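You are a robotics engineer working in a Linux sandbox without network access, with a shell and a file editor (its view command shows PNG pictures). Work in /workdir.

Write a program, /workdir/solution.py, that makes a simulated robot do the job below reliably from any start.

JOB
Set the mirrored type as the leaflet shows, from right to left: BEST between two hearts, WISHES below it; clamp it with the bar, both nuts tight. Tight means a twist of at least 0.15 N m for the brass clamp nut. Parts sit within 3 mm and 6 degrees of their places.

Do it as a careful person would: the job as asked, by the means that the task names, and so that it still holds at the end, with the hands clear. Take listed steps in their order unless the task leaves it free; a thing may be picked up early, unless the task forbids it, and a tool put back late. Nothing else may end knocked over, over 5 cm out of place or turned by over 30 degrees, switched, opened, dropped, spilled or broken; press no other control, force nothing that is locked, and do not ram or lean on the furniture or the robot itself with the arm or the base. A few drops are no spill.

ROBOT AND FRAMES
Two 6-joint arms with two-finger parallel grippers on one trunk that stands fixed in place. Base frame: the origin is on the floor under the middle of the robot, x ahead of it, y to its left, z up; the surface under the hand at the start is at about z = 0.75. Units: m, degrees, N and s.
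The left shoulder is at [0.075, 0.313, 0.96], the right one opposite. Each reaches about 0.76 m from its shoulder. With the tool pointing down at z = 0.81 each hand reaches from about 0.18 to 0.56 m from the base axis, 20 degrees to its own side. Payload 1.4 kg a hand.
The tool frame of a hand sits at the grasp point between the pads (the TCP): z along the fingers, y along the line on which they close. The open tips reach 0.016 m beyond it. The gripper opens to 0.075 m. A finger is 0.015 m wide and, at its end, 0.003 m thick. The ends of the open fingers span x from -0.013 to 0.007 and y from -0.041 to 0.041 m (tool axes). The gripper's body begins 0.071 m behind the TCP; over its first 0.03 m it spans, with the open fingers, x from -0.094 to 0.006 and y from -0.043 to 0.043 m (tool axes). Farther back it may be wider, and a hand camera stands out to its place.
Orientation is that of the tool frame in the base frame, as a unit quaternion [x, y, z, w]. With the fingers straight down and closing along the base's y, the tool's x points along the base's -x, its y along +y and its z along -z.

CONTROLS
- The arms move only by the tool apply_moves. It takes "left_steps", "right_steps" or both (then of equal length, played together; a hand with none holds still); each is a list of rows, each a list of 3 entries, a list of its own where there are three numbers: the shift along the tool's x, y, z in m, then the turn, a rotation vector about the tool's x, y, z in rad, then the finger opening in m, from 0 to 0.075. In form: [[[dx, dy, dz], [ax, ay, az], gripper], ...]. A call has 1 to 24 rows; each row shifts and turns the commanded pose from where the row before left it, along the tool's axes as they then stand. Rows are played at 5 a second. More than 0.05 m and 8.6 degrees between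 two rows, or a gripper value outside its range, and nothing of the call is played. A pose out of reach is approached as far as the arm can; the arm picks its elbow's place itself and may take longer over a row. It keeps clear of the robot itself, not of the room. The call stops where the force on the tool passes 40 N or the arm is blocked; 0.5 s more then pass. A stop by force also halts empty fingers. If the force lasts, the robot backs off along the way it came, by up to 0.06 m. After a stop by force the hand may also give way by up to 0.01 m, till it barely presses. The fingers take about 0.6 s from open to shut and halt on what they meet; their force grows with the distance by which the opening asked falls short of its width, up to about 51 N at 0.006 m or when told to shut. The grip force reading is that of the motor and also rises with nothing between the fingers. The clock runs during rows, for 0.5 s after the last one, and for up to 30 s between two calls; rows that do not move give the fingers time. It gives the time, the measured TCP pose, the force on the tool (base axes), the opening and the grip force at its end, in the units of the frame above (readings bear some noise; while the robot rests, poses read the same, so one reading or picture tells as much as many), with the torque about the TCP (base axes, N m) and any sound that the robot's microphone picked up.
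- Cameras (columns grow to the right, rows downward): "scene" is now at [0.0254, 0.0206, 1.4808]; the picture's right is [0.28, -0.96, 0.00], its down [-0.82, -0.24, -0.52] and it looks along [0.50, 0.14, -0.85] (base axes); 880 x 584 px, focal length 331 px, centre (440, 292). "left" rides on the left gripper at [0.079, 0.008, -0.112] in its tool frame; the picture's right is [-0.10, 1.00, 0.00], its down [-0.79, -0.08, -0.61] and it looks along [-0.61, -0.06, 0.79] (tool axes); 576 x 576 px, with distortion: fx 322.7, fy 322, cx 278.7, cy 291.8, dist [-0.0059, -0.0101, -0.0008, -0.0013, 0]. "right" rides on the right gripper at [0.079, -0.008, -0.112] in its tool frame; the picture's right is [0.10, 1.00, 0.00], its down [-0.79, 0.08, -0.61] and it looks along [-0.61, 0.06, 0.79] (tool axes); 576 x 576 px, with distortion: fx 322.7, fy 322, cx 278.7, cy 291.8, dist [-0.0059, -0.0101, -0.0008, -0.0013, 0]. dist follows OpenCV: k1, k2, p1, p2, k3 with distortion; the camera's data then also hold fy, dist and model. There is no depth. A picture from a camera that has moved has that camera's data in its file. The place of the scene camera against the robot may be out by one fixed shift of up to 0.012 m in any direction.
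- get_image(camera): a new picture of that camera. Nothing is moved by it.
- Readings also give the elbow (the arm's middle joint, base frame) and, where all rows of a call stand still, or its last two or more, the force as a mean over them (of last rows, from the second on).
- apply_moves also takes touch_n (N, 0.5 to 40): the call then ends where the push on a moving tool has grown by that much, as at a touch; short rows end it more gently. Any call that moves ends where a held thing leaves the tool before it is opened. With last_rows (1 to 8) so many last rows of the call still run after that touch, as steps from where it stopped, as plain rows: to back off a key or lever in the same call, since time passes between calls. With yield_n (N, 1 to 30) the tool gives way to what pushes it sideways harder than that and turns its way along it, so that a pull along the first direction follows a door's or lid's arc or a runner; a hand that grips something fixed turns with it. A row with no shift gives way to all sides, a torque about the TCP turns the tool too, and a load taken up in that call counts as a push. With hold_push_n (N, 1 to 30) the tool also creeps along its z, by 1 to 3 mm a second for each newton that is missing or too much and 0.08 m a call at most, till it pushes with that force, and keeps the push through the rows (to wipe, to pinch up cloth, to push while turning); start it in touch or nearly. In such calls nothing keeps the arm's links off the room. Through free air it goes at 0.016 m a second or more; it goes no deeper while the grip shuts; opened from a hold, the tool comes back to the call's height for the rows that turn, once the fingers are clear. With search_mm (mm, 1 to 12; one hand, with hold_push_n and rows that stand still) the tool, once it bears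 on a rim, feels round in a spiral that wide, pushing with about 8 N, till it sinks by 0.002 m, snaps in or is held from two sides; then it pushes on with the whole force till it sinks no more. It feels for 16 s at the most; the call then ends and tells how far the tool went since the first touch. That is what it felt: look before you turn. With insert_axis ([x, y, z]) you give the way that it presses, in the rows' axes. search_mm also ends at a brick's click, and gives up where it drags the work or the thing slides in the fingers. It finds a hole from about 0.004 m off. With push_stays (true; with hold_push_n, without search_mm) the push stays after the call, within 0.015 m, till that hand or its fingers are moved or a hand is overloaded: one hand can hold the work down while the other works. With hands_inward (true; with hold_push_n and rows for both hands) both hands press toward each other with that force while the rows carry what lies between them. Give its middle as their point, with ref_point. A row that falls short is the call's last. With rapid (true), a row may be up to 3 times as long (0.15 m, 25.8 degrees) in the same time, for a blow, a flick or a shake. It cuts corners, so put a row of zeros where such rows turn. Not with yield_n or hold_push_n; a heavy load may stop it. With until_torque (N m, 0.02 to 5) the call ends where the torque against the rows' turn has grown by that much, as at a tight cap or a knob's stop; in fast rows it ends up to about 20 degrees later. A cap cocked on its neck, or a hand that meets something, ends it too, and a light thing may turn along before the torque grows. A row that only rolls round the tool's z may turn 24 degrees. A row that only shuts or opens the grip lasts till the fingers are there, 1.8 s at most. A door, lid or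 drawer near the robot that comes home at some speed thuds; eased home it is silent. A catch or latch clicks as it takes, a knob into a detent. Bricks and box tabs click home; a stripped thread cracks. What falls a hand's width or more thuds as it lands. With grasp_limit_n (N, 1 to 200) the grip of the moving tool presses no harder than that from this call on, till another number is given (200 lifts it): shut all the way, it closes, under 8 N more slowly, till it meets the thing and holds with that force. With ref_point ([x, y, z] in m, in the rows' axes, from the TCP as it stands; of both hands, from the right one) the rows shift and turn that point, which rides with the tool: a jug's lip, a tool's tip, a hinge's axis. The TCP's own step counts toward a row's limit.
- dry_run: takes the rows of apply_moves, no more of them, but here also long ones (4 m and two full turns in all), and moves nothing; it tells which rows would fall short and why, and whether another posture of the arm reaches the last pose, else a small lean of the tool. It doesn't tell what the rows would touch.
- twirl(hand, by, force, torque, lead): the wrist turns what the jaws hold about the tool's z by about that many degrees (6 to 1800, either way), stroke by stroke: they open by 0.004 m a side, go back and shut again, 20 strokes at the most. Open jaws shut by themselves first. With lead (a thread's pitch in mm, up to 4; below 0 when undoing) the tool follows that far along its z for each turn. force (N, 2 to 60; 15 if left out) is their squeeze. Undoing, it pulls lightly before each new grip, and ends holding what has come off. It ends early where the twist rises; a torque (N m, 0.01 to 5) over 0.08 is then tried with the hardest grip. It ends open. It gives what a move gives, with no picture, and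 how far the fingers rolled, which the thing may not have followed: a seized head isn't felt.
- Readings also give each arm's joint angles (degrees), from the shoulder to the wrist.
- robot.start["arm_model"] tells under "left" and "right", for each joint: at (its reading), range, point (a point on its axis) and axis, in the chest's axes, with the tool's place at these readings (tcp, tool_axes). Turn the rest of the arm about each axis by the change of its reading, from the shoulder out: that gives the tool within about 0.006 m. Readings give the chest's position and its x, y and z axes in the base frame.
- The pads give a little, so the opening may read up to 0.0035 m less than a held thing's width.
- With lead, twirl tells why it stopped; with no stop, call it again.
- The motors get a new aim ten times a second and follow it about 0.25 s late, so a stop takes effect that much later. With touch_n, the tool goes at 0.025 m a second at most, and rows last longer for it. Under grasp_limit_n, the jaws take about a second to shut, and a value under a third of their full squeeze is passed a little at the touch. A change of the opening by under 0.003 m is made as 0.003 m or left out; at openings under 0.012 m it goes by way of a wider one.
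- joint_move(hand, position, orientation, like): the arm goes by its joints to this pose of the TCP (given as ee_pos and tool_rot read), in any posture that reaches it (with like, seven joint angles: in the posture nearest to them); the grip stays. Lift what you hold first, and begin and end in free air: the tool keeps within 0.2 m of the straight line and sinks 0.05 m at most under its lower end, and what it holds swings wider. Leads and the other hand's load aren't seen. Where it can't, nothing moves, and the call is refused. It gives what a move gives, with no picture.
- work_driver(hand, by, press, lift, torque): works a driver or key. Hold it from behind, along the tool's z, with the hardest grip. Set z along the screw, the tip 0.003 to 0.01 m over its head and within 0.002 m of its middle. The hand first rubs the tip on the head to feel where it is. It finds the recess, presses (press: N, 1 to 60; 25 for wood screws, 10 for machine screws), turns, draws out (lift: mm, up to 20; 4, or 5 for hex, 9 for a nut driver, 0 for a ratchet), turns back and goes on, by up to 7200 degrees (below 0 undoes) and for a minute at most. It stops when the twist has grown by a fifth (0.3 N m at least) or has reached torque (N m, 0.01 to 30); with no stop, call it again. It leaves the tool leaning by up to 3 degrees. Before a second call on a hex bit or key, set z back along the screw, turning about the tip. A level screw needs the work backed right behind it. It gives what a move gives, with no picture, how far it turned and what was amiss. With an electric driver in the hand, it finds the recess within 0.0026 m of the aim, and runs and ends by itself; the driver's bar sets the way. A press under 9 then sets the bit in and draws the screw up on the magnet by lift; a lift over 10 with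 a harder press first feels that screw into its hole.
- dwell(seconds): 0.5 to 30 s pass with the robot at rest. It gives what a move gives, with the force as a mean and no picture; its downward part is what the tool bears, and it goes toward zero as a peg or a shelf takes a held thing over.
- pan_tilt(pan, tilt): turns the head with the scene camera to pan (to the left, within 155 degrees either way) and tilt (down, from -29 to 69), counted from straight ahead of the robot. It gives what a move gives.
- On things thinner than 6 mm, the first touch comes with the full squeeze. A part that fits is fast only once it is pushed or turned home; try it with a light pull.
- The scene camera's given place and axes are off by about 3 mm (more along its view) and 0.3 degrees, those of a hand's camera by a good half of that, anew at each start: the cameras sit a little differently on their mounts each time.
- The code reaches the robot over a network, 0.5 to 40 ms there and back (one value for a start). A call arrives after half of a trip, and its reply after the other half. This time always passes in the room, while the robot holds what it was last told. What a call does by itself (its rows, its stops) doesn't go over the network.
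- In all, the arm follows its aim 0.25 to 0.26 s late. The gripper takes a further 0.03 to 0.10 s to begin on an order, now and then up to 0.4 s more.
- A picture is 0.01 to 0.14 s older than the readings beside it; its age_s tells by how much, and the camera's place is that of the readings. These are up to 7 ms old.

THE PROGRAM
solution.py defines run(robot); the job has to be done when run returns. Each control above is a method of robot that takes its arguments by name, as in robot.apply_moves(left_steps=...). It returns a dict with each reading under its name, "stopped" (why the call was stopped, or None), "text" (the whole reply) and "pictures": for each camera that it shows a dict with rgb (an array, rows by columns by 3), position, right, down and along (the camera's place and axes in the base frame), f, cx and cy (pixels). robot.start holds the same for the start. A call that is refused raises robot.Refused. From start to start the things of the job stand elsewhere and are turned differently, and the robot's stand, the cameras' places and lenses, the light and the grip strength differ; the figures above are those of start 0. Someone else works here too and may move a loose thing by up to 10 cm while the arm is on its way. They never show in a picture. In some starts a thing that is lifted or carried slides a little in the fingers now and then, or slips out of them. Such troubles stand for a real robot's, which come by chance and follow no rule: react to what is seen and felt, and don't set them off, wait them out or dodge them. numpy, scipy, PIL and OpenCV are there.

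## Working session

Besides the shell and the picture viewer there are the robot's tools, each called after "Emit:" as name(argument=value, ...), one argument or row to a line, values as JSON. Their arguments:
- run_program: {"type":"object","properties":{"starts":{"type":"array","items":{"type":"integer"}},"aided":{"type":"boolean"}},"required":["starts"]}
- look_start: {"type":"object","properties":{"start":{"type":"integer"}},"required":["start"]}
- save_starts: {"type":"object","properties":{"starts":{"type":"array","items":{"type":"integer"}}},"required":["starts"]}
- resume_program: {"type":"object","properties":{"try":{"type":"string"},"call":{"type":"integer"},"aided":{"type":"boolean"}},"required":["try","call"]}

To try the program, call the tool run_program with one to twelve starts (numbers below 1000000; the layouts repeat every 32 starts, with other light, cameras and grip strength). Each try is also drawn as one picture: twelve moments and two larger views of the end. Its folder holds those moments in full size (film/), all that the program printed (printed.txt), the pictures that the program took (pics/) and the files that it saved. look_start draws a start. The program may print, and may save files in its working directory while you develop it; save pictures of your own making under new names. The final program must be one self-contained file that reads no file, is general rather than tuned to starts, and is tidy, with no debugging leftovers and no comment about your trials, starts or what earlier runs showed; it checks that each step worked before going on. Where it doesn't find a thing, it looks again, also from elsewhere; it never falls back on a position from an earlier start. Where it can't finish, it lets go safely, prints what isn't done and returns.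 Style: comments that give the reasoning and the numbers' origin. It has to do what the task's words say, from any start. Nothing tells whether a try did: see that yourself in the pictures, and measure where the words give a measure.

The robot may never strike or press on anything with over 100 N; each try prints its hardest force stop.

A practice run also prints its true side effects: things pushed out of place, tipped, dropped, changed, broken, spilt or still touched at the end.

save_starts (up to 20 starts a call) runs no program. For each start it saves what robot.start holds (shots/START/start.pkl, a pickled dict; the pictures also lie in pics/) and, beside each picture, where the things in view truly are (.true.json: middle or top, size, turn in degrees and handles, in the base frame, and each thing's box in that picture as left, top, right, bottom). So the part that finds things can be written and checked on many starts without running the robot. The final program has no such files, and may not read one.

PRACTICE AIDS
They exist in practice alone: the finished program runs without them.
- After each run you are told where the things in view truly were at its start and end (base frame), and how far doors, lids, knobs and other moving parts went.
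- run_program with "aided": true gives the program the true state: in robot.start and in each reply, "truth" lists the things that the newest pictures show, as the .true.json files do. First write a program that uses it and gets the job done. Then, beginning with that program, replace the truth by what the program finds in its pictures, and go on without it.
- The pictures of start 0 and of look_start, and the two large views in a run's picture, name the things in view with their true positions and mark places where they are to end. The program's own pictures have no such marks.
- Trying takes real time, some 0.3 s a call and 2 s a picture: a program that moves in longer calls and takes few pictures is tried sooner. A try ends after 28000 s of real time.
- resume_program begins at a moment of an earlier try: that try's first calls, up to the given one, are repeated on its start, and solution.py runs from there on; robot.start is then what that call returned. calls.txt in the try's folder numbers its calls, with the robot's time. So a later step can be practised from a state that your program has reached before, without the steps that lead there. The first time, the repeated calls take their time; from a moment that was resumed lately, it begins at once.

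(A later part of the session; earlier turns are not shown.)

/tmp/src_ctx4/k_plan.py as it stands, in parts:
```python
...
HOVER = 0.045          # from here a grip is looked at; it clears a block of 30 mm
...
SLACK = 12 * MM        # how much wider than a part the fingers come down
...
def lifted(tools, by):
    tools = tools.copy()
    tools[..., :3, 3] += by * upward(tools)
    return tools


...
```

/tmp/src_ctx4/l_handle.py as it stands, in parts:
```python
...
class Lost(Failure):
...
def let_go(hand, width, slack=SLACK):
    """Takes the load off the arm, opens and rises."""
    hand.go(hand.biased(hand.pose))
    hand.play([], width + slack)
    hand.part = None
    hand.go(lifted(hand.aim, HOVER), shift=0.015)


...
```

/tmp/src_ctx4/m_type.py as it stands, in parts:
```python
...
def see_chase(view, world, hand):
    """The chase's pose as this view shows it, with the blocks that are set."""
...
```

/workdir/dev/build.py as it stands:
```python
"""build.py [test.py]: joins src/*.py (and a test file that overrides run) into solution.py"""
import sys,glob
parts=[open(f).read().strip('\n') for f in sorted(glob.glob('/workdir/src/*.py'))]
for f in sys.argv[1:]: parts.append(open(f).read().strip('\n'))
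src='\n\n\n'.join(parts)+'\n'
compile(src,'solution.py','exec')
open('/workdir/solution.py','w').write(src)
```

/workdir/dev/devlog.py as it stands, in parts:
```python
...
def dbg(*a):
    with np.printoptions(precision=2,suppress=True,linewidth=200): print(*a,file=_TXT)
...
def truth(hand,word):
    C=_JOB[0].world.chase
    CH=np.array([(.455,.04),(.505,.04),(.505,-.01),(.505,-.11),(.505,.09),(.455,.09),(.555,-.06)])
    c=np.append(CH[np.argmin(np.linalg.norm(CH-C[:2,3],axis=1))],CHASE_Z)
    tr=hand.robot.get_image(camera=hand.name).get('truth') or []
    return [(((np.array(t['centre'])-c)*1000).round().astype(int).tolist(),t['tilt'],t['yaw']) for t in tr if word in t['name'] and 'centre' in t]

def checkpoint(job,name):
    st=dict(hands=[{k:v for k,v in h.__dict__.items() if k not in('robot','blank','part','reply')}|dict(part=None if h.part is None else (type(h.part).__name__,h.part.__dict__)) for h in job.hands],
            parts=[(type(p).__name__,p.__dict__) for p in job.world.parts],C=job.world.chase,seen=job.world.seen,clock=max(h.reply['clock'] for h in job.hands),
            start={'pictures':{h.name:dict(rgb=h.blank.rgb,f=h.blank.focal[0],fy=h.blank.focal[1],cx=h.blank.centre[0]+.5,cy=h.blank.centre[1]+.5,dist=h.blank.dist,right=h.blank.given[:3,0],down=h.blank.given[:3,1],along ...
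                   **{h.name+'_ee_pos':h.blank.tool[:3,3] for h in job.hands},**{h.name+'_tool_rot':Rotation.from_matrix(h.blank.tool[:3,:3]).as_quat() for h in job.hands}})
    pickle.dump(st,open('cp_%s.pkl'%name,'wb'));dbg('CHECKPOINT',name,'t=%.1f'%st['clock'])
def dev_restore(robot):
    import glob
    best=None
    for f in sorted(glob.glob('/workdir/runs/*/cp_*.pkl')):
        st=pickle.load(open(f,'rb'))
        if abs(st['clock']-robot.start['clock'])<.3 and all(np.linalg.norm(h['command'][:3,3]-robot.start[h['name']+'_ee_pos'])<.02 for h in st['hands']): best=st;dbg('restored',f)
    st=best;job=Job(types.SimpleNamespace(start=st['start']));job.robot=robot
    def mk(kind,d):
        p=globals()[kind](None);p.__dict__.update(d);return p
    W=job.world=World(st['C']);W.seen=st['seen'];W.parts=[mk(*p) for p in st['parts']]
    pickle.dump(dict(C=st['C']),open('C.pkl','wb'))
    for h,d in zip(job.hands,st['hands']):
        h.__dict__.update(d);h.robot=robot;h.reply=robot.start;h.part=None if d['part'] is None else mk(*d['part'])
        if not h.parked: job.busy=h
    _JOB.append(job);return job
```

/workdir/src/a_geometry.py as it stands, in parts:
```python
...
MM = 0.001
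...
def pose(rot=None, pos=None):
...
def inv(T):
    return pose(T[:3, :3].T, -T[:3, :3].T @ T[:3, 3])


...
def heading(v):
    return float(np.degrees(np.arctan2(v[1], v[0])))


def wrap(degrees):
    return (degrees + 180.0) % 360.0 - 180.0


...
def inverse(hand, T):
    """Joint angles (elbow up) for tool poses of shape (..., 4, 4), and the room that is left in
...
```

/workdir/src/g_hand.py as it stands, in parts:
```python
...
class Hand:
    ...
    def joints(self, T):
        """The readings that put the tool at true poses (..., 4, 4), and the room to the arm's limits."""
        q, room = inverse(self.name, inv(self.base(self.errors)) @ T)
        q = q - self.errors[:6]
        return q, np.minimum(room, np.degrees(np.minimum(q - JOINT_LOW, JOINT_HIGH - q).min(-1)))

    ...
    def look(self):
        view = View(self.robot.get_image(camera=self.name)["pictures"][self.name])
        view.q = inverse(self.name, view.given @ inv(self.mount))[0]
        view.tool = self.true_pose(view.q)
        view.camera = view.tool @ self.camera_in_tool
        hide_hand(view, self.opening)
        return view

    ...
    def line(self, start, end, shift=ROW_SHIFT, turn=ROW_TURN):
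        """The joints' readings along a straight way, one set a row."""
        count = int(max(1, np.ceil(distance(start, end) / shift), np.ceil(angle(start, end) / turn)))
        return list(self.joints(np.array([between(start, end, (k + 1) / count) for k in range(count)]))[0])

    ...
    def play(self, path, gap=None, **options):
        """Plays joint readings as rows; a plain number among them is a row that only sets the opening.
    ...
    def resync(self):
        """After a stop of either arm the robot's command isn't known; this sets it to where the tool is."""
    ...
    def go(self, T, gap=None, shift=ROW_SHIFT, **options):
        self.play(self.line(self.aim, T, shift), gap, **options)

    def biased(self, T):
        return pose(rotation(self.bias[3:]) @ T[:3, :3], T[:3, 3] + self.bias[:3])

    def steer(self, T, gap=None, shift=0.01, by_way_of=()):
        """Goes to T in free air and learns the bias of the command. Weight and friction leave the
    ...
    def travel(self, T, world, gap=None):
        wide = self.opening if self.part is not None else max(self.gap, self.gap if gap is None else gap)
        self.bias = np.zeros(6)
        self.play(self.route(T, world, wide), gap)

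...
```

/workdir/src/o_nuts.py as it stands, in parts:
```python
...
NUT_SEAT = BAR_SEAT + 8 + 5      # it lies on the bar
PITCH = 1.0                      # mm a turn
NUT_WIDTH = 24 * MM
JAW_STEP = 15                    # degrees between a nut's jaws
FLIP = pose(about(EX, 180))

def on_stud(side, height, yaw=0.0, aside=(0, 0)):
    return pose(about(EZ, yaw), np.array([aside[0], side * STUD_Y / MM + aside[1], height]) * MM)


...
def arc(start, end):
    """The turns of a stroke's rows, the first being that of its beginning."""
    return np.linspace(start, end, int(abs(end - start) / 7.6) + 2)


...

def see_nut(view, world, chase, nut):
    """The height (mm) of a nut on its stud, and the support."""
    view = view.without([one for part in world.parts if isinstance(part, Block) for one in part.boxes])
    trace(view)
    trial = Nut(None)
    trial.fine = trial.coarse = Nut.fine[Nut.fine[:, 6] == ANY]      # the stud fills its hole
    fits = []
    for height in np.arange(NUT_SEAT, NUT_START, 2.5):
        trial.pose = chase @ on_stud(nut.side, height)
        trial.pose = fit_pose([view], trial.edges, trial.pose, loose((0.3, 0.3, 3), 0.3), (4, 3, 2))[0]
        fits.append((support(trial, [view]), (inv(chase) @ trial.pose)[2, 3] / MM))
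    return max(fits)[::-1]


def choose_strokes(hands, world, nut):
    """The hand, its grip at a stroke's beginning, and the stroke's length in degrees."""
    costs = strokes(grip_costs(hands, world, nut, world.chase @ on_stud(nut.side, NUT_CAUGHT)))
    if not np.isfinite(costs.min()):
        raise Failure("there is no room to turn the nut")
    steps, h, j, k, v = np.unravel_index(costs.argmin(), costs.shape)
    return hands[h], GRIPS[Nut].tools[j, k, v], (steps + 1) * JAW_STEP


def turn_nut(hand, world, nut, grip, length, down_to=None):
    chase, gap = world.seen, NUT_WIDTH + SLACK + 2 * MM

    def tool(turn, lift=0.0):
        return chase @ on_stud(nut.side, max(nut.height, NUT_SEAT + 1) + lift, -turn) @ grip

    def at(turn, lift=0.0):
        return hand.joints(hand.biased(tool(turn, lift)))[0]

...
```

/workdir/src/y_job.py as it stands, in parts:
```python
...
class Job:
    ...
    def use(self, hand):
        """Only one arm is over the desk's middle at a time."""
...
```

```bash
cd /workdir && cat runs/024_start0/dev.txt | cut -c1-230
```

```text
restored /workdir/runs/023_start0/cp_nut2.pkl
A block [ 34.69 291.1    2.19] 1.0
F block [ 35.85 178.95   2.36] 1.0
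N block [-25.61 179.32   3.31] 1.0
nut [150.04 183.44  -7.22] 1.0
heart block [ 22.  -60.    9.5] 1.0
B block [ 22.  -36.    9.5] 1.0
E block [ 22.  -12.    9.5] 1.0
S block [22.  12.   9.5] 1.0
T block [22.  36.   9.5] 1.0
heart block [22.  60.   9.5] 1.0
W block [-22.  -60.    9.5] 1.0
I block [-22.  -36.    9.5] 1.0
S block [-22.  -12.    9.5] 1.0
H block [-22.   12.    9.5] 1.0
E block [-22.   36.    9.5] 1.0
S block [-22.   60.    9.5] 1.0
bar [ 0. 92.  6.] 0.8817354404448353
nut [  -1.95 -105.2    21.84] 0.7191995702390545
nut [  0.   108.    20.28] 0.7493082788671024
TURN left 150 [ 0.  0. -1.] [ 0.  0. 14.]
   chase [ 0.38  1.74 -0.9 ] 0.84 376
   seen (np.float64(19.27291528629582), np.float64(0.7342941176470588)) 20.28333333333333
   stroke 0 19.87 149.2 [-0.77  1.14 -0.66] dq [ 0.09 -0.34  0.13  0.05 -0.42  0.36] M [0.01, 0.18, 0.08] 23.3 0.0226 [([-1, 2, 6], 0, -90.0), ([-1, 109, 20], 0, 43.0)] None
   back 0.1 [-2.69  0.43 -0.77] dq [-0.17  0.24  0.18  0.01 -0.22 -0.2 ] M [0.01, 0.05, -0.03] 0.0 0.0376 [([-1, 2, 6], 0, -90.0), ([-1, 109, 20], 0, 42.0)] None
   stroke 1 19.45 149.0 [-0.95  0.8  -0.72] dq [ 0.    0.34 -0.21  0.48 -0.53  0.55] M [-0.05, 0.09, 0.02] 22.5 0.0226 [([-1, 2, 6], 0, -90.0), ([-1, 109, 19], 0, -106.0)] None
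   back 0.3 [-0.5   0.37  1.63] dq [-0.23  0.42  0.08 -0.06 -0.01 -0.46] M [-0.03, 0.04, -0.05] 0.0 0.0376 [([-1, 2, 6], 0, -90.0), ([-1, 109, 19], 0, -107.0)] None
   stroke 2 19.04 148.9 [-1.35  0.38  0.78] dq [ 0.02  0.56 -0.59  1.03 -0.72  0.48] M [-0.13, -0.03, 0.06] 22.1 0.0224 [([-1, 2, 6], 0, -90.0), ([-1, 109, 19], 0, 105.0)] None
   back -0.1 [-0.04 -0.88  4.26] dq [-0.29  0.62 -0.49  0.54 -0.14 -0.26] M [0.02, -0.04, -0.05] 0.1 0.0384 [([-1, 2, 6], 0, -90.0), ([-1, 109, 19], 0, 105.0)] None
   STOP stopped in row 24 (left hand): the torque grew by the amount asked; the commanded pose is now the measured one [0.06, 0.13, -0.06]
   stroke 3 18.63 148.5 [-1.25  0.95 -1.2 ] dq [-0.03  0.02 -0.06  0.04 -0.   -0.07] M [0.06, 0.07, -0.02] 25.1 0.0224 [([-1, 2, 6], 0, -90.0), ([-1, 109, 19], 0, -43.0)] None
   back -0.1 [1.34 1.19 5.42] dq [-0.16  0.42 -0.5   0.51  0.11 -0.28] M [0.04, 0.03, -0.06] 0.1 0.0384 [([-1, 2, 6], 0, -90.0), ([-1, 109, 19], 0, -43.0)] None
   hard -0.2 [0.16 1.19 0.7 ] dq [-0.1   0.1  -0.04  0.21  0.22 -0.22] M [0.15, 0.06, -0.04] 51.4 0.0222 [([-1, 2, 6], 0, -90.0), ([-1, 109, 19], 0, -43.0)] None
   probe 0.0 -0.2 [0.16 1.19 0.7 ] dq [-0.1   0.1  -0.04  0.21  0.22 -0.22] M [0.18, 0.02, -0.01] 50.8 0.0222 [([-1, 2, 6], 0, -90.0), ([-1, 109, 19], 0, -43.0)] None
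   probe 1.5 0.5 [0.49 1.26 1.01] dq [ 0.04 -0.02  0.1   0.12  0.09  0.45] M [0.25, 0.0, 0.09] 51.0 0.0222 [([-1, 2, 6], 0, -90.0), ([-1, 109, 19], 0, -44.0)] None
   probe 3.0 1.7 [-0.44  0.6   0.74] dq [-0.11 -0.2   0.49 -0.12  0.21  0.94] M [0.17, 0.18, 0.03] 50.4 0.0222 [([-1, 2, 6], 0, -90.0), ([-1, 109, 19], 0, -45.0)] None
   probe 4.5 3.4 [0.02 0.74 0.91] dq [-0.06 -0.11  0.27  0.01  0.14  0.71] M [0.16, 0.07, 0.05] 50.8 0.0222 [([-1, 2, 6], 0, -90.0), ([-1, 109, 19], 0, -47.0)] None
   probe 6.0 5.2 [0.02 0.42 0.95] dq [-0.11 -0.15  0.35 -0.12  0.13  0.47] M [0.3, 0.13, 0.03] 50.7 0.0222 [([-1, 2, 6], 0, -90.0), ([-1, 109, 19], 0, -49.0)] None
   probe 7.5 6.6 [0.07 0.31 1.13] dq [-0.13 -0.1   0.2   0.04  0.17  0.56] M [0.16, 0.1, 0.05] 51.0 0.0222 [([-1, 2, 6], 0, -90.0), ([-1, 109, 19], 0, -50.0)] None
   probe 9.0 7.9 [-0.43  0.84  0.67] dq [-0.04  0.05  0.08  0.27  0.1   0.68] M [0.15, -0.07, 0.07] 50.6 0.0222 [([-1, 2, 6], 0, -90.0), ([-1, 109, 19], 0, -52.0)] None
   probe 10.5 9.5 [-0.32 -0.05  0.85] dq [-0.07 -0.06  0.24  0.01 -0.11  0.57] M [0.13, 0.14, 0.08] 51.2 0.0222 [([-1, 2, 6], 0, -90.0), ([-1, 109, 19], 0, -53.0)] None
   probe 12.0 10.7 [-0.06  0.47  0.56] dq [ 0.02 -0.14  0.44 -0.16 -0.06  0.86] M [0.24, 0.18, 0.05] 50.8 0.0222 [([-1, 2, 6], 0, -90.0), ([-1, 109, 19], 0, -54.0)] None
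   probe 13.5 12.6 [-1.    0.03  0.7 ] dq [-0.16 -0.1   0.35  0.05  0.06  0.65] M [0.01, -0.04, 0.05] 50.8 0.0222 [([-1, 2, 6], 0, -90.0), ([-1, 109, 19], 0, -56.0)] None
   probe 15.0 13.7 [-0.24  0.88  0.9 ] dq [ 0.05 -0.19  0.45 -0.1  -0.05  0.77] M [0.28, 0.16, 0.05] 51.6 0.0222 [([-1, 2, 6], 0, -90.0), ([-1, 109, 19], 0, -58.0)] None
   probe 16.5 15.6 [0.44 1.11 0.97] dq [ 0.1  -0.02  0.13  0.05 -0.13  0.34] M [0.09, 0.03, 0.05] 50.9 0.0222 [([-1, 2, 6], 0, -90.0), ([-1, 109, 19], 0, -59.0)] None
   probe 18.0 17.2 [-0.27 -0.66  0.7 ] dq [-0.13 -0.01  0.18  0.   -0.18  0.44] M [0.08, -0.08, -0.02] 51.4 0.0222 [([-1, 2, 6], 0, -90.0), ([-1, 109, 19], 0, -61.0)] None
   probe 19.5 18.5 [-0.49 -0.14  0.55] dq [-0.14 -0.09  0.36 -0.1   0.03  0.73] M [-0.03, 0.12, 0.04] 50.8 0.0222 [([-1, 2, 6], 0, -90.0), ([-1, 109, 19], 0, -62.0)] None
   probe 21.0 20.1 [-0.42 -0.43  0.58] dq [-0.13 -0.05  0.29 -0.08 -0.09  0.6 ] M [0.07, 0.06, 0.07] 50.8 0.0222 [([-1, 2, 6], 0, -90.0), ([-1, 109, 19], 0, -64.0)] None
   probe 22.5 21.6 [-0.85 -0.11  0.56] dq [-0.17 -0.07  0.32  0.01  0.06  0.62] M [-0.04, 0.15, 0.03] 51.1 0.0222 [([-1, 2, 6], 0, -90.0), ([-1, 109, 19], 0, -65.0)] None
   probe 24.0 22.9 [-0.58  0.84  0.87] dq [ 0.15  0.11 -0.01  0.38 -0.37  0.54] M [0.05, -0.1, 0.06] 50.6 0.0222 [([-1, 2, 6], 0, -90.0), ([-1, 109, 19], 0, -67.0)] None
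   probe 25.5 24.2 [-0.04 -0.02  0.92] dq [ 0.    0.    0.13  0.09 -0.17  0.79] M [-0.02, 0.02, 0.07] 50.9 0.0222 [([-1, 2, 6], 0, -90.0), ([-1, 109, 19], 0, -68.0)] None
   probe 27.0 25.6 [-0.06  0.02  0.62] dq [ 0.01 -0.13  0.41 -0.21 -0.16  0.9 ] M [0.24, 0.13, 0.09] 51.0 0.0222 [([-1, 2, 6], 0, -90.0), ([-1, 109, 19], 0, -70.0)] None
   probe 28.5 27.5 [-0.18  0.12  0.85] dq [ 0.06 -0.18  0.46 -0.24 -0.34  0.56] M [0.27, 0.09, 0.04] 50.8 0.0222 [([-1, 2, 6], 0, -90.0), ([-1, 109, 19], 0, -71.0)] None
   relaxed 27.1 [0.01 0.34 0.76] dq [-0.02 -0.08  0.29 -0.13 -0.21 -0.11] M [0.04, -0.05, -0.01] 51.1 0.0222 [([-1, 2, 6], 0, -90.0), ([-1, 109, 19], 0, -71.0)] None
   end 27.4 [-0.63 -0.23 41.69] dq [-0.21  0.42  0.39 -0.43 -0.08 -0.16] M [-0.05, 0.02, -0.05] 0.2 0.0382 [([-1, 2, 6], 0, -90.0), ([-1, 109, 19], 0, -71.0)] None
CHECKPOINT tight2 t=1117.4
TURN right 150 [-0.04  0.17 -0.98] [ 0.63 -2.35 13.79]
   chase [-0.8   1.19 -1.18] 0.78 303
   seen (np.float64(18.092918465059114), np.float64(0.7055108359133127)) 15.902052093810438
   STOP stopped in row 7 (right hand): the torque grew by the amount asked; the commanded pose is now the measured one [-0.04, -0.22, -0.02]
   stroke 0 15.86 13.5 [ 0.77 -0.68 -0.83] dq [ 0.02  0.02 -0.04  0.02 -0.   -0.02] M [0.01, -0.11, -0.01] 22.7 0.0226 [([-1, 2, 6], 0, -90.0), ([-1, -107, 16], 0, -13.0)] None
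   back 0.4 [ 0.16 -1.36 -0.17] dq [-0.18  0.29 -0.02 -0.39 -0.42 -0.22] M [0.02, -0.03, -0.01] 0.0 0.0376 [([-1, 2, 6], 0, -90.0), ([-1, -107, 16], 0, -13.0)] None
   hard -0.2 [ 0.42 -0.12 -0.22] dq [-0.26  0.19  0.   -0.38 -0.15  0.2 ] M [-0.04, -0.08, -0.07] 51.6 0.0228 [([-1, 2, 6], 0, -90.0), ([-1, -107, 16], 0, -13.0)] None
   probe 0.0 -0.2 [ 0.42 -0.12 -0.22] dq [-0.26  0.19  0.   -0.38 -0.15  0.2 ] M [-0.05, -0.03, 0.01] 51.4 0.0228 [([-1, 2, 6], 0, -90.0), ([-1, -107, 16], 0, -13.0)] None
   probe 1.5 1.0 [-0.4   0.39 -0.21] dq [-0.17 -0.07  0.48 -0.7  -0.11  0.46] M [-0.07, 0.22, 0.09] 51.3 0.0228 [([-1, 2, 6], 0, -90.0), ([-1, -107, 16], 0, -14.0)] None
   probe 3.0 1.9 [-0.04  0.68  0.1 ] dq [-0.12 -0.06  0.38 -0.6  -0.17  0.97] M [-0.05, 0.09, 0.06] 51.0 0.0228 [([-1, 2, 6], 0, -90.0), ([-1, -107, 16], 0, -15.0)] None
   probe 4.5 3.6 [0.05 0.45 0.01] dq [-0.16 -0.08  0.44 -0.66 -0.16  0.81] M [0.04, -0.1, -0.01] 51.0 0.0228 [([-1, 2, 6], 0, -90.0), ([-1, -107, 16], 0, -16.0)] None
   probe 6.0 5.5 [-0.07  0.72  0.1 ] dq [-0.12 -0.1   0.46 -0.76 -0.2   0.39] M [0.0, -0.1, 0.0] 50.6 0.0228 [([-1, 2, 6], 0, -90.0), ([-1, -107, 16], 0, -18.0)] None
   probe 7.5 6.7 [-0.12  0.67 -0.11] dq [-0.1  -0.    0.33 -0.61 -0.22  0.68] M [0.01, -0.08, 0.06] 50.9 0.0228 [([-1, 2, 6], 0, -90.0), ([-1, -107, 16], 0, -20.0)] None
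   probe 9.0 8.3 [ 0.27 -0.17 -0.09] dq [-0.21 -0.1   0.51 -0.75 -0.23  0.67] M [0.03, -0.08, 0.06] 51.3 0.0228 [([-1, 2, 6], 0, -90.0), ([-1, -107, 16], 0, -21.0)] None
   probe 10.5 9.7 [0.02 0.5  0.28] dq [-0.11  0.    0.23 -0.47 -0.25  0.71] M [0.01, -0.04, 0.04] 50.6 0.0228 [([-1, 2, 6], 0, -90.0), ([-1, -107, 16], 0, -23.0)] None
   probe 12.0 11.1 [-0.11  0.56  0.29] dq [-0.08 -0.05  0.33 -0.55 -0.31  0.74] M [0.1, -0.06, 0.09] 50.6 0.0228 [([-1, 2, 6], 0, -90.0), ([-1, -107, 16], 0, -24.0)] None
   probe 13.5 12.5 [-0.08  0.08 -0.04] dq [-0.1   0.14  0.06 -0.25 -0.35  0.84] M [0.06, -0.07, 0.02] 51.4 0.0228 [([-1, 2, 6], 0, -90.0), ([-1, -107, 16], 0, -25.0)] None
   probe 15.0 14.3 [-0.1   0.34 -0.14] dq [-0.09  0.19 -0.02 -0.27 -0.34  0.54] M [0.05, -0.12, 0.01] 51.0 0.0228 [([-1, 2, 6], 0, -90.0), ([-1, -107, 16], 0, -27.0)] None
   probe 16.5 15.8 [-0.25  0.28 -0.16] dq [-0.07  0.21 -0.04 -0.21 -0.38  0.58] M [-0.01, -0.12, -0.01] 50.4 0.0228 [([-1, 2, 6], 0, -90.0), ([-1, -107, 16], 0, -29.0)] None
   probe 18.0 17.3 [ 0.15 -0.04 -0.12] dq [-0.14  0.1   0.14 -0.4  -0.33  0.61] M [0.0, -0.11, 0.0] 51.2 0.0228 [([-1, 2, 6], 0, -90.0), ([-1, -107, 16], 0, -30.0)] None
   probe 19.5 18.9 [-0.23  0.48 -0.27] dq [-0.05  0.28 -0.15 -0.14 -0.39  0.5 ] M [0.04, 0.11, 0.01] 50.8 0.0228 [([-1, 2, 6], 0, -90.0), ([-1, -107, 16], 0, -32.0)] None
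   probe 21.0 20.3 [-0.37  0.4  -0.38] dq [ 0.    0.33 -0.22 -0.04 -0.5   0.45] M [0.07, -0.08, 0.09] 51.5 0.0228 [([-1, 2, 6], 0, -90.0), ([-1, -107, 16], 0, -33.0)] None
   probe 22.5 21.6 [-0.31  0.12 -0.44] dq [-0.1   0.2   0.03 -0.25 -0.29  0.74] M [-0.13, 0.21, 0.03] 51.1 0.0228 [([-1, 2, 6], 0, -90.0), ([-1, -107, 16], 0, -34.0)] None
   probe 24.0 23.2 [-0.25  0.44 -0.26] dq [-0.04  0.32 -0.23 -0.04 -0.4   0.65] M [0.1, 0.08, 0.02] 50.6 0.0228 [([-1, 2, 6], 0, -90.0), ([-1, -107, 16], 0, -36.0)] None
   probe 25.5 24.8 [-0.36  0.54 -0.11] dq [-0.07  0.01  0.31 -0.55 -0.27  0.53] M [-0.04, 0.22, 0.05] 50.3 0.0228 [([-1, 2, 6], 0, -90.0), ([-1, -107, 16], 0, -38.0)] None
   probe 27.0 26.6 [-0.13  0.25 -0.04] dq [-0.13  0.25 -0.15 -0.14 -0.28  0.33] M [-0.05, -0.1, 0.09] 51.0 0.0228 [([-1, 2, 6], 0, -90.0), ([-1, -107, 16], 0, -39.0)] None
   probe 28.5 28.0 [ 0.44 -1.    0.19] dq [-0.29  0.13  0.02 -0.24 -0.26  0.59] M [-0.12, -0.04, 0.05] 51.0 0.0228 [([-1, 2, 6], 0, -90.0), ([-1, -107, 16], 0, -40.0)] None
   relaxed 27.6 [-0.55  0.21 -0.21] dq [-0.06 -0.03  0.41 -0.64 -0.41  0.25] M [0.12, 0.17, -0.02] 51.0 0.0228 [([-1, 2, 6], 0, -90.0), ([-1, -107, 16], 0, -40.0)] None
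   end 27.9 [-2.09 -1.09 41.6 ] dq [-0.17  0.49  0.22 -0.14 -0.28  0.08] M [0.06, -0.08, -0.02] 0.1 0.0378 [([-1, 2, 6], 0, -90.0), ([-1, -107, 16], 0, -42.0)] None
CHECKPOINT tight1 t=1152.1
```

```bash
cd /workdir
python3 - <<'E'
p='src/o_nuts.py';s=open(p).read()
s=s[:s.index('def see_nut')]+s[s.index('def choose_strokes'):s.index('def turn_nut')]
s+='''def turn_nut(hand, world, nut, grip, length, down_to):
    """Turns the nut till it is tight or, by the count of its turns, down to that height. Returns
    whether it is tight."""
    chase, gap = world.seen, NUT_WIDTH + SLACK + 2 * MM

    def tool(turn, lift=0.0):
        return chase @ on_stud(nut.side, max(nut.height, NUT_SEAT + 1) + lift, -turn) @ grip

    def at(turn, lift=0.0):
        return hand.joints(hand.biased(tool(turn, lift)))[0]

    def turned():
        return wrap(-heading((inv(chase) @ hand.pose @ inv(grip))[:3, 0]) - length / 2) + length / 2

    def note_(tag):
        dbg('   ' + tag, '%.1f' % turned(), ((inv(chase) @ hand.pose @ inv(grip))[:3, 3] * 1000 - [0, nut.side * 108, nut.height]), 'dq', np.degrees(hand.q - inverse(hand.name, hand.command)[0]), 'M', hand.reply[hand.name + '_ft_torque'], hand.reply[hand.name + '_gripper_force'], hand.opening, [t for t in truth(hand, 'clamp') if abs(t[0][1] - 108 * nut.side) < 9 or abs(t[0][1]) < 9] if tag[0] != 's' else '', hand.reply.get('sound'))

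    hand.travel(tool(0, 30), world, gap)
    for lift in (18, 10):
        hand.steer(tool(0, lift))
    tight = False
    for stroke in itertools.count():
        if stroke % 5 == 0:
            chase = see_chase(hand.look(), world, hand)
            hand.steer(tool(0, 4))
        end = min(length, (nut.height - down_to) / PITCH * 360)
        stopped = hand.play([at(0, 2), at(0), at(0), 0.0] + [at(turn) for turn in arc(0, end)[1:]], until_torque=TWIST)
        if not -4 * MM < hand.opening - NUT_WIDTH < 1.5 * MM:
            let_go(hand, NUT_WIDTH)
            raise Lost(nut)
        end = turned()
        nut.height -= PITCH * end / 360
        note_('stroke %d %.2f' % (stroke, nut.height))
        if stopped:      # friction in the joints may have set the stop off, so the twist is taken up again and read at rest
            hand.play([at(end + more) for more in (2, 4, 6)])
            tight = hand.reply[hand.name + "_ft_torque"][2] > TWIST
            note_('proof')
            hand.play([at(turned())])
        if tight or nut.height < down_to + 0.05 or stroke > 3000 / length:
            break
        hand.steer(tool(0, 4), gap, by_way_of=[tool(turn, 5) for turn in arc(end, 0)[:-1]])
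    hand.play([gap] + hand.line(hand.aim, lifted(hand.aim, HOVER), 0.015))
    note_('end')
    return tight
'''
s=s.replace('''NUT_WIDTH = 24 * MM
''','''NUT_WIDTH = 24 * MM
TWIST = 0.27                     # N m; 0.15 are asked for, and the reading holds up to 0.1 of friction
''')
open(p,'w').write(s)
E
cat > dev/x_nut.py <<'E'
def run(robot):
    job=dev_restore(robot);W=job.world
    job.busy.resync()
    nut,other=sorted([p for p in W.parts if isinstance(p,Nut) and hasattr(p,'side')],key=lambda p:p.side)
    def turn(nut,down=NUT_SEAT-3):
        hand,grip,length=choose_strokes(job.hands,W,nut);dbg('TURN',hand.name,length,grip[:3,2],grip[:3,3]*1000)
        job.use(hand);hand.tag='turn'
        dbg(turn_nut(hand,W,nut,grip,length,down))
    turn(other)
    checkpoint(job,'tight2')
    turn(nut)
    checkpoint(job,'tight1')
    turn(other)
    turn(nut)
    job.use(None)
    job.robot.dwell(seconds=10)
    turn(other)
    job.use(None)
E
python3 dev/build.py dev/devlog.py dev/x_nut.py && tail -2 runs/024_start0/calls.txt
```

```text
967 1152.1 s apply_moves
968 1152.1 s get_image
```

Emit:
resume_program(
  try="024_start0",
  call=968,
  aided=true,
)

```text
start 0: the program crashed; ended at 1293 s after 36 calls; force stops 0; side effects: none; picture: runs/025_start0/film.png
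truly, at the start (base frame, m): heart type block middle [0.367, 0.367, 0.76], turned 137.0 degrees; letter b type block middle [0.557, -0.202, 0.774], turned 0.0 degrees; letter e type block middle [0.519, 0.284, 0.774], turned 43.0 degrees; letter s type block middle [0.357, -0.13, 0.765], turned -133.0 degrees; letter t type block middle [0.448, 0.399, 0.76], turned -176.0 degrees; heart type block middle [0.254, -0.139, 0.765], turned -60.0 degrees; letter w type block middle [0.567, 0.391, 0.76], turned 109.0 degrees; letter i type block middle [0.439, -0.214, 0.774], turned -100.0 degrees; letter s type block middle [0.394, -0.264, 0.774], turned 16.0 degrees; letter h type block middle [0.451, -0.287, 0.774], turned 69.0 degrees; letter e type block middle [0.549, 0.22, 0.774], turned -90.0 degrees; letter s type block middle [0.364, 0.301, 0.76], turned -14.0 degrees; clamp bar middle [0.551, 0.04, 0.771], turned -90.0 degrees; brass clamp nut middle [0.499, -0.152, 0.764], turned 17.0 degrees; brass clamp nut middle [0.424, -0.169, 0.764], turned -164.0 degrees; letter a type block middle [0.489, 0.33, 0.774], turned -90.0 degrees
truly, at the end (base frame, m): heart type block middle [0.476, 0.101, 0.78], turned -89.0 degrees; letter b type block middle [0.476, 0.005, 0.78], turned -92.0 degrees; letter e type block middle [0.432, 0.077, 0.78], turned -90.0 degrees; letter s type block middle [0.476, 0.053, 0.78], turned -90.0 degrees; letter t type block middle [0.476, 0.077, 0.78], turned -90.0 degrees; heart type block middle [0.476, -0.019, 0.78], turned -90.0 degrees; letter w type block middle [0.432, -0.019, 0.78], turned -90.0 degrees; letter i type block middle [0.432, 0.005, 0.78], turned -90.0 degrees; letter s type block middle [0.432, 0.029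, 0.78], turned -90.0 degrees; letter h type block middle [0.432, 0.053, 0.78], turned -90.0 degrees; letter e type block middle [0.476, 0.029, 0.78], turned -90.0 degrees; letter s type block middle [0.432, 0.101, 0.78], turned -90.0 degrees; clamp bar middle [0.454, 0.042, 0.777], turned -90.0 degrees; brass clamp nut middle [0.454, 0.149, 0.785], turned 128.0 degrees; brass clamp nut middle [0.454, -0.067, 0.787], turned -42.0 degrees; letter f type block middle [0.489, 0.221, 0.774], turned -90.0 degrees
Traceback (most recent call last):
  File "solution.py", line 2220, in run
    turn(other)
    ~~~~^^^^^^^
  File "solution.py", line 2219, in turn
    dbg(turn_nut(hand,W,nut,grip,length,down))
        ~~~~~~~~^^^^^^^^^^^^^^^^^^^^^^^^^^^^^
  File "solution.py", line 1910, in turn_nut
    stopped = hand.play([at(0, 2), at(0), at(0), 0.0] + [at(turn) for turn in arc(0, end)[1:]], until_torque=TWIST)
  File "solution.py", line 2138, in _logged_play
    r=_play(self,*a,**k)
  File "solution.py", line 847, in play
    raise Failure(f"the {self.name} hand was stopped: {why}")
<run_path>.Failure: the left hand was stopped: stopped in row 17 (left hand): the held thing left the tool; the commanded pose is now the measured one
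```

```bash
cd /workdir && cat runs/025_start0/dev.txt | cut -c1-230
```

```text
restored /workdir/runs/024_start0/cp_tight1.pkl
TURN left 150 [ 0.  0. -1.] [ 0.  0. 14.]
   chase [ 0.04  1.46 -0.88] 0.84 388
   stroke 0 18.21 149.5 [-0.84  1.12 -1.33] dq [ 0.09  0.15 -0.62  0.46 -0.07  0.36] M [-0.07, -0.02, 0.03] 50.8 0.0224  None
   stroke 1 17.80 149.2 [-0.32  2.3  -2.11] dq [ 0.2   0.58 -0.1   0.08 -0.1   0.23] M [-0.01, -0.01, 0.09] 51.2 0.0224  None
   stroke 2 17.38 149.2 [-0.68  1.06  0.31] dq [ 0.02  0.33 -0.05  0.1  -0.21  0.24] M [-0.03, 0.23, 0.0] 51.0 0.0224  None
   stroke 3 16.97 149.5 [-1.04  0.23  2.24] dq [-0.08  0.14 -0.31  0.83 -0.25  0.21] M [-0.11, -0.09, 0.06] 51.4 0.0224  None
   stroke 4 16.56 149.1 [-0.67  0.81  0.69] dq [-0.08  0.35 -0.01  0.24 -0.1   0.44] M [0.04, 0.14, 0.06] 50.5 0.0224  None
   chase [0.48 2.26 0.43] 0.84 344
   stroke 5 16.14 149.1 [-1.8  -1.26  2.7 ] dq [-0.01  0.06 -0.    0.62 -0.69  0.52] M [-0.23, -0.12, 0.07] 51.0 0.0224  None
   stroke 6 15.73 149.2 [-1.49 -0.65  3.53] dq [-0.01  0.04 -0.1   0.66 -0.46  0.22] M [-0.18, -0.15, 0.06] 51.2 0.0224  None
   stroke 7 15.31 149.2 [-0.86  0.14  3.52] dq [ 0.1   0.21 -0.37  0.87 -0.56  0.16] M [-0.07, 0.0, 0.05] 51.8 0.0224  None
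   stroke 8 14.90 149.2 [-0.99  0.69  2.51] dq [ 0.02  0.29  0.16  0.22 -0.37  0.13] M [-0.07, -0.18, 0.03] 50.9 0.0224  None
   stroke 9 14.48 149.1 [-1.01 -0.88  4.35] dq [-0.25  0.12  0.06  0.3  -0.32  0.6 ] M [0.09, 0.3, 0.12] 50.8 0.0222  None
   chase [0.61 2.34 0.09] 0.80 364
   stroke 10 14.08 146.9 [1.93 6.09 3.34] dq [ 0.53  0.36 -0.16  0.01  0.21  1.57] M [-0.02, 0.11, 0.25] 51.1 0.022  None
   STOP stopped in row 17 (left hand): the held thing left the tool; the commanded pose is now the measured one [-0.07, 0.0, -0.02]
```

```bash
cd /workdir
python3 - <<'E'
p='dev/devlog.py';s=open(p).read()
s=s.replace("def dev_restore(robot):","def dev_restore(robot,force=None):")
s=s.replace("    st=best;job=Job(","    st=pickle.load(open(force,'rb')) if force else best;job=Job(")
open(p,'w').write(s)
E
cat > dev/x_nut.py <<'E'
def run(robot):
    job=dev_restore(robot,'/workdir/runs/024_start0/cp_tight1.pkl');W=job.world
    L,R=job.hands;R.parked=True;L.parked=False;job.busy=L;L.resync();L.bias=np.zeros(6)
    L.play([],0.038);L.go(lifted(L.aim,0.03),shift=.01)
    nut,other=sorted([p for p in W.parts if isinstance(p,Nut) and hasattr(p,'side')],key=lambda p:p.side)
    def probe(nut,height,plans):
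        hand,grip,length=choose_strokes(job.hands,W,nut);dbg('TURN',hand.name,length,grip[:3,2],grip[:3,3]*1000)
        job.use(hand);hand.tag='turn';world=W
        chase,gap=W.seen,0.038
        def tool(turn,lift=0.0): return chase@on_stud(nut.side,height+lift,-turn)@grip
        def at(turn,lift=0.0): return hand.joints(hand.biased(tool(turn,lift)))[0]
        def turned(): return wrap(-heading((inv(chase)@hand.pose@inv(grip))[:3,0])-length/2)+length/2
        def note_(tag):
            dbg('   '+tag,'%.1f'%turned(),((inv(chase)@hand.pose@inv(grip))[:3,3]*1000-[0,nut.side*108,0]),'dq6 %.2f'%np.degrees(hand.q-inverse(hand.name,hand.command)[0])[5],'M',hand.reply[hand.name+'_ft_torque'][2],hand.opening,[t for t in truth(hand,'clamp') if abs(t[0][1]-108*nut.side)<9 or abs(t[0][1])<9],hand.reply.get('sound'))
        hand.travel(tool(0,30),world,gap)
        for lift in (18,10): hand.steer(tool(0,lift))
        chase=see_chase(hand.look(),world,hand)
        hand.steer(tool(0,4))
        for turns in plans:
            hand.play([at(0,2),at(0),at(0),0.0,0.0]);note_('grip');hand.look()
            last=0
            for t in turns:
                hand.play([at(x) for x in arc(last,t)[1:]]);last=t;note_('to %.1f'%t)
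                if hand.reply[hand.name+'_ft_torque'][2]>.55: break
            hand.look()
            hand.play([at(turned())])
            hand.steer(tool(0,4),gap,by_way_of=[tool(turn,5) for turn in arc(last,0)[:-1]])
        hand.play([gap]+hand.line(hand.aim,lifted(hand.aim,HOVER),0.015))
    probe(other,14.5,[[1.5,3,4.5,6,7.5,9,12,16]])
    probe(nut,15.5,[[3,30,60,90,120,150],[3,30,60,90,110,130,150],[2,4,6,10,20]])
    probe(other,14.5,[[1.5,3,4.5,6,7.5,9]])
    job.use(None)
E
python3 dev/build.py dev/devlog.py dev/x_nut.py && tail -2 runs/025_start0/calls.txt
```

```text
1003 1291.9 s apply_moves
1004 1292.6 s joint_move
```

Emit:
resume_program(
  try="025_start0",
  call=1004,
  aided=true,
)

```text
start 0: the program ran to its end; ended at 1385 s after 120 calls; force stops 0; side effects: none; picture: runs/026_start0/film.png
truly, at the start (base frame, m): heart type block middle [0.367, 0.367, 0.76], turned 137.0 degrees; letter b type block middle [0.557, -0.202, 0.774], turned 0.0 degrees; letter e type block middle [0.519, 0.284, 0.774], turned 43.0 degrees; letter s type block middle [0.357, -0.13, 0.765], turned -133.0 degrees; letter t type block middle [0.448, 0.399, 0.76], turned -176.0 degrees; heart type block middle [0.254, -0.139, 0.765], turned -60.0 degrees; letter w type block middle [0.567, 0.391, 0.76], turned 109.0 degrees; letter i type block middle [0.439, -0.214, 0.774], turned -100.0 degrees; letter s type block middle [0.394, -0.264, 0.774], turned 16.0 degrees; letter h type block middle [0.451, -0.287, 0.774], turned 69.0 degrees; letter e type block middle [0.549, 0.22, 0.774], turned -90.0 degrees; letter s type block middle [0.364, 0.301, 0.76], turned -14.0 degrees; clamp bar middle [0.551, 0.04, 0.771], turned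 -90.0 degrees; brass clamp nut middle [0.499, -0.152, 0.764], turned 17.0 degrees; brass clamp nut middle [0.424, -0.169, 0.764], turned -164.0 degrees; letter a type block middle [0.489, 0.33, 0.774], turned -90.0 degrees
truly, at the end (base frame, m): heart type block middle [0.476, 0.101, 0.78], turned -90.0 degrees; letter b type block middle [0.476, 0.005, 0.78], turned -91.0 degrees; letter e type block middle [0.432, 0.077, 0.78], turned -90.0 degrees; letter s type block middle [0.476, 0.053, 0.78], turned -90.0 degrees; letter t type block middle [0.476, 0.077, 0.78], turned -90.0 degrees; heart type block middle [0.476, -0.019, 0.78], turned -90.0 degrees; letter w type block middle [0.432, -0.019, 0.78], turned -90.0 degrees; letter i type block middle [0.432, 0.005, 0.78], turned -90.0 degrees; letter s type block middle [0.432, 0.029, 0.78], turned -90.0 degrees; letter h type block middle [0.433, 0.053, 0.78], turned -90.0 degrees; letter e type block middle [0.476, 0.029, 0.78], turned -89.0 degrees; letter s type block middle [0.432, 0.101, 0.78], turned -90.0 degrees; clamp bar middle [0.453, 0.042, 0.777], turned -90.0 degrees; brass clamp nut middle [0.454, 0.149, 0.785], turned 127.0 degrees; brass clamp nut middle [0.454, -0.067, 0.786], turned 19.0 degrees; letter a type block middle [0.489, 0.331, 0.774], turned -90.0 degrees
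```

```bash
cd /workdir && cat runs/026_start0/dev.txt | cut -c1-200
```

```text
TURN left 150 [ 0.  0. -1.] [ 0.  0. 14.]
   chase [-0.63  2.31 -1.78] 0.79 366
   grip 0.0 [-1.17  0.34 13.98] dq6 -0.15 M -0.01 0.0226 [([-1, 2, 6], 0, -90.0), ([-1, 109, 14], 0, 128.0)] None
   to 1.5 0.3 [-1.46 -0.09 14.  ] dq6 1.13 M 0.11 0.0226 [([-1, 2, 6], 0, -90.0), ([-1, 109, 14], 0, 128.0)] None
   to 3.0 1.6 [-1.91 -0.91 13.64] dq6 1.27 M 0.1 0.0224 [([-1, 2, 6], 0, -90.0), ([-1, 109, 14], 0, 128.0)] None
   to 4.5 2.9 [-1.53 -0.8  13.54] dq6 1.41 M 0.11 0.0224 [([-1, 2, 6], 0, -90.0), ([-1, 109, 14], 0, 128.0)] None
   to 6.0 4.1 [-1.19 -0.28 14.25] dq6 1.51 M 0.16 0.0224 [([-1, 2, 6], 0, -90.0), ([-1, 109, 14], 0, 128.0)] None
   to 7.5 5.4 [-1.37 -0.31 14.46] dq6 1.70 M 0.22 0.0224 [([-1, 2, 6], 0, -90.0), ([-1, 109, 14], 0, 127.0)] None
   to 9.0 6.5 [-1.14 -0.54 14.27] dq6 2.06 M 0.25 0.0224 [([-1, 2, 6], 0, -90.0), ([-1, 109, 14], 0, 127.0)] None
   to 12.0 9.1 [-0.14 -0.4  14.2 ] dq6 2.36 M 0.29 0.0222 [([-1, 2, 6], 0, -90.0), ([-1, 109, 14], 0, 127.0)] None
   to 16.0 12.5 [-0.34 -0.49 13.85] dq6 2.96 M 0.36 0.0224 [([-1, 2, 6], 0, -90.0), ([-1, 109, 14], 0, 126.0)] None
TURN right 150 [-0.04  0.17 -0.98] [ 0.63 -2.35 13.79]
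   chase [-0.98  2.16 -1.65] 0.82 290
   grip -0.2 [ 0.67  0.04 14.16] dq6 -0.01 M -0.01 0.0226 [([-1, 2, 6], 0, -90.0), ([-1, -107, 16], 0, -42.0)] None
   to 3.0 2.2 [ 0.47  0.61 14.05] dq6 0.59 M 0.08 0.0226 [([-1, 2, 6], 0, -90.0), ([-1, -107, 16], 0, -45.0)] None
   to 30.0 28.9 [ 1.42  0.17 14.59] dq6 0.92 M 0.12 0.0226 [([-2, 2, 6], 0, -90.0), ([-1, -107, 16], 0, -71.0)] None
   to 60.0 58.1 [ 2.61  1.01 15.37] dq6 1.51 M 0.17 0.0226 [([-2, 2, 6], 0, -90.0), ([-1, -107, 16], 0, -97.0)] None
   to 90.0 88.7 [ 2.65  0.28 15.27] dq6 1.07 M 0.06 0.0226 [([-2, 2, 6], 0, -90.0), ([-1, -107, 16], 0, -128.0)] None
   to 120.0 118.7 [ 2.88 -1.31 15.65] dq6 1.12 M 0.12 0.0226 [([-2, 2, 6], 0, -90.0), ([-1, -107, 15], 0, -157.0)] None
   to 150.0 148.9 [ 1.91 -2.02 15.7 ] dq6 0.88 M 0.08 0.0226 [([-2, 2, 6], 0, -90.0), ([-1, -107, 15], 0, 173.0)] None
   grip 0.0 [ 0.24 -0.25 16.32] dq6 -0.29 M -0.02 0.0226 [([-2, 2, 6], 0, -90.0), ([-1, -107, 15], 0, 173.0)] None
   to 3.0 1.7 [ 0.91 -0.9  16.22] dq6 1.15 M 0.08 0.0224 [([-2, 2, 6], 0, -90.0), ([-1, -107, 15], 0, 172.0)] None
   to 30.0 28.0 [ 1.27 -1.34 17.05] dq6 1.82 M 0.15 0.0224 [([-2, 2, 6], 0, -90.0), ([-1, -107, 15], 0, 150.0)] None
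   to 60.0 57.3 [ 0.38 -0.58 16.69] dq6 2.31 M 0.36 0.0224 [([-2, 2, 6], 0, -90.0), ([-1, -107, 15], 0, 121.0)] None
   to 90.0 87.1 [ 0.5  -0.96 15.8 ] dq6 2.41 M 0.3 0.0224 [([-2, 2, 6], 0, -90.0), ([-1, -107, 15], 0, 92.0)] None
   to 110.0 107.0 [ 0.91 -1.04 16.54] dq6 2.61 M 0.39 0.0224 [([-2, 2, 6], 0, -90.0), ([-1, -107, 15], 0, 73.0)] None
   to 130.0 126.9 [ 0.76 -0.98 16.58] dq6 2.63 M 0.31 0.0222 [([-2, 2, 6], 0, -90.0), ([-1, -107, 15], 0, 53.0)] None
   to 150.0 146.9 [ 0.52 -1.21 16.23] dq6 2.60 M 0.46 0.0224 [([-2, 2, 6], 0, -90.0), ([-1, -107, 15], 0, 34.0)] None
   grip -0.3 [ 0.41 -0.32 18.1 ] dq6 -0.01 M 0.04 0.0224 [([-2, 2, 6], 0, -90.0), ([-1, -107, 15], 0, 35.0)] None
   to 2.0 0.1 [ 0.42 -0.11 18.49] dq6 1.62 M 0.32 0.0224 [([-2, 2, 6], 0, -90.0), ([-1, -107, 15], 0, 35.0)] None
   to 4.0 1.2 [ 0.27 -0.16 17.98] dq6 2.42 M 0.33 0.0224 [([-2, 2, 6], 0, -90.0), ([-1, -107, 15], 0, 33.0)] None
   to 6.0 3.3 [ 0.27 -0.09 18.38] dq6 2.40 M 0.31 0.0224 [([-2, 2, 6], 0, -90.0), ([-1, -107, 15], 0, 31.0)] None
   to 10.0 7.3 [ 0.26 -0.39 17.98] dq6 2.41 M 0.39 0.0224 [([-2, 2, 6], 0, -90.0), ([-1, -107, 15], 0, 28.0)] None
   to 20.0 17.1 [ 0.83 -1.98 17.63] dq6 2.74 M 0.47 0.0224 [([-2, 2, 6], 0, -90.0), ([-1, -107, 15], 0, 18.0)] None
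TURN left 150 [ 0.  0. -1.] [ 0.  0. 14.]
   chase [ 0.31  2.64 -1.13] 0.81 356
   grip 0.1 [-0.12  0.69 13.74] dq6 -0.07 M -0.03 0.0226 [([-2, 2, 6], 0, -90.0), ([-1, 109, 14], 0, 127.0)] None
   to 1.5 0.4 [-0.79 -0.02 13.37] dq6 1.14 M 0.13 0.0226 [([-2, 2, 6], 0, -90.0), ([-1, 109, 14], 0, 127.0)] None
   to 3.0 1.6 [-0.87 -0.15 13.27] dq6 1.48 M 0.13 0.0224 [([-2, 2, 6], 0, -90.0), ([-1, 109, 14], 0, 127.0)] None
   to 4.5 3.1 [ 0.15 -0.55 14.03] dq6 1.37 M 0.21 0.0224 [([-2, 2, 6], 0, -90.0), ([-1, 109, 14], 0, 127.0)] None
   to 6.0 4.7 [ 0.02 -0.81 13.92] dq6 1.29 M 0.02 0.0224 [([-2, 2, 6], 0, -90.0), ([-1, 109, 14], 0, 127.0)] None
   to 7.5 5.9 [-0.12 -0.24 13.26] dq6 1.53 M 0.19 0.0224 [([-2, 2, 6], 0, -90.0), ([-1, 109, 14], 0, 127.0)] None
   to 9.0 7.0 [ 0.35 -0.16 13.5 ] dq6 1.84 M 0.28 0.0222 [([-2, 2, 6], 0, -90.0), ([-1, 109, 14], 0, 127.0)] None
```

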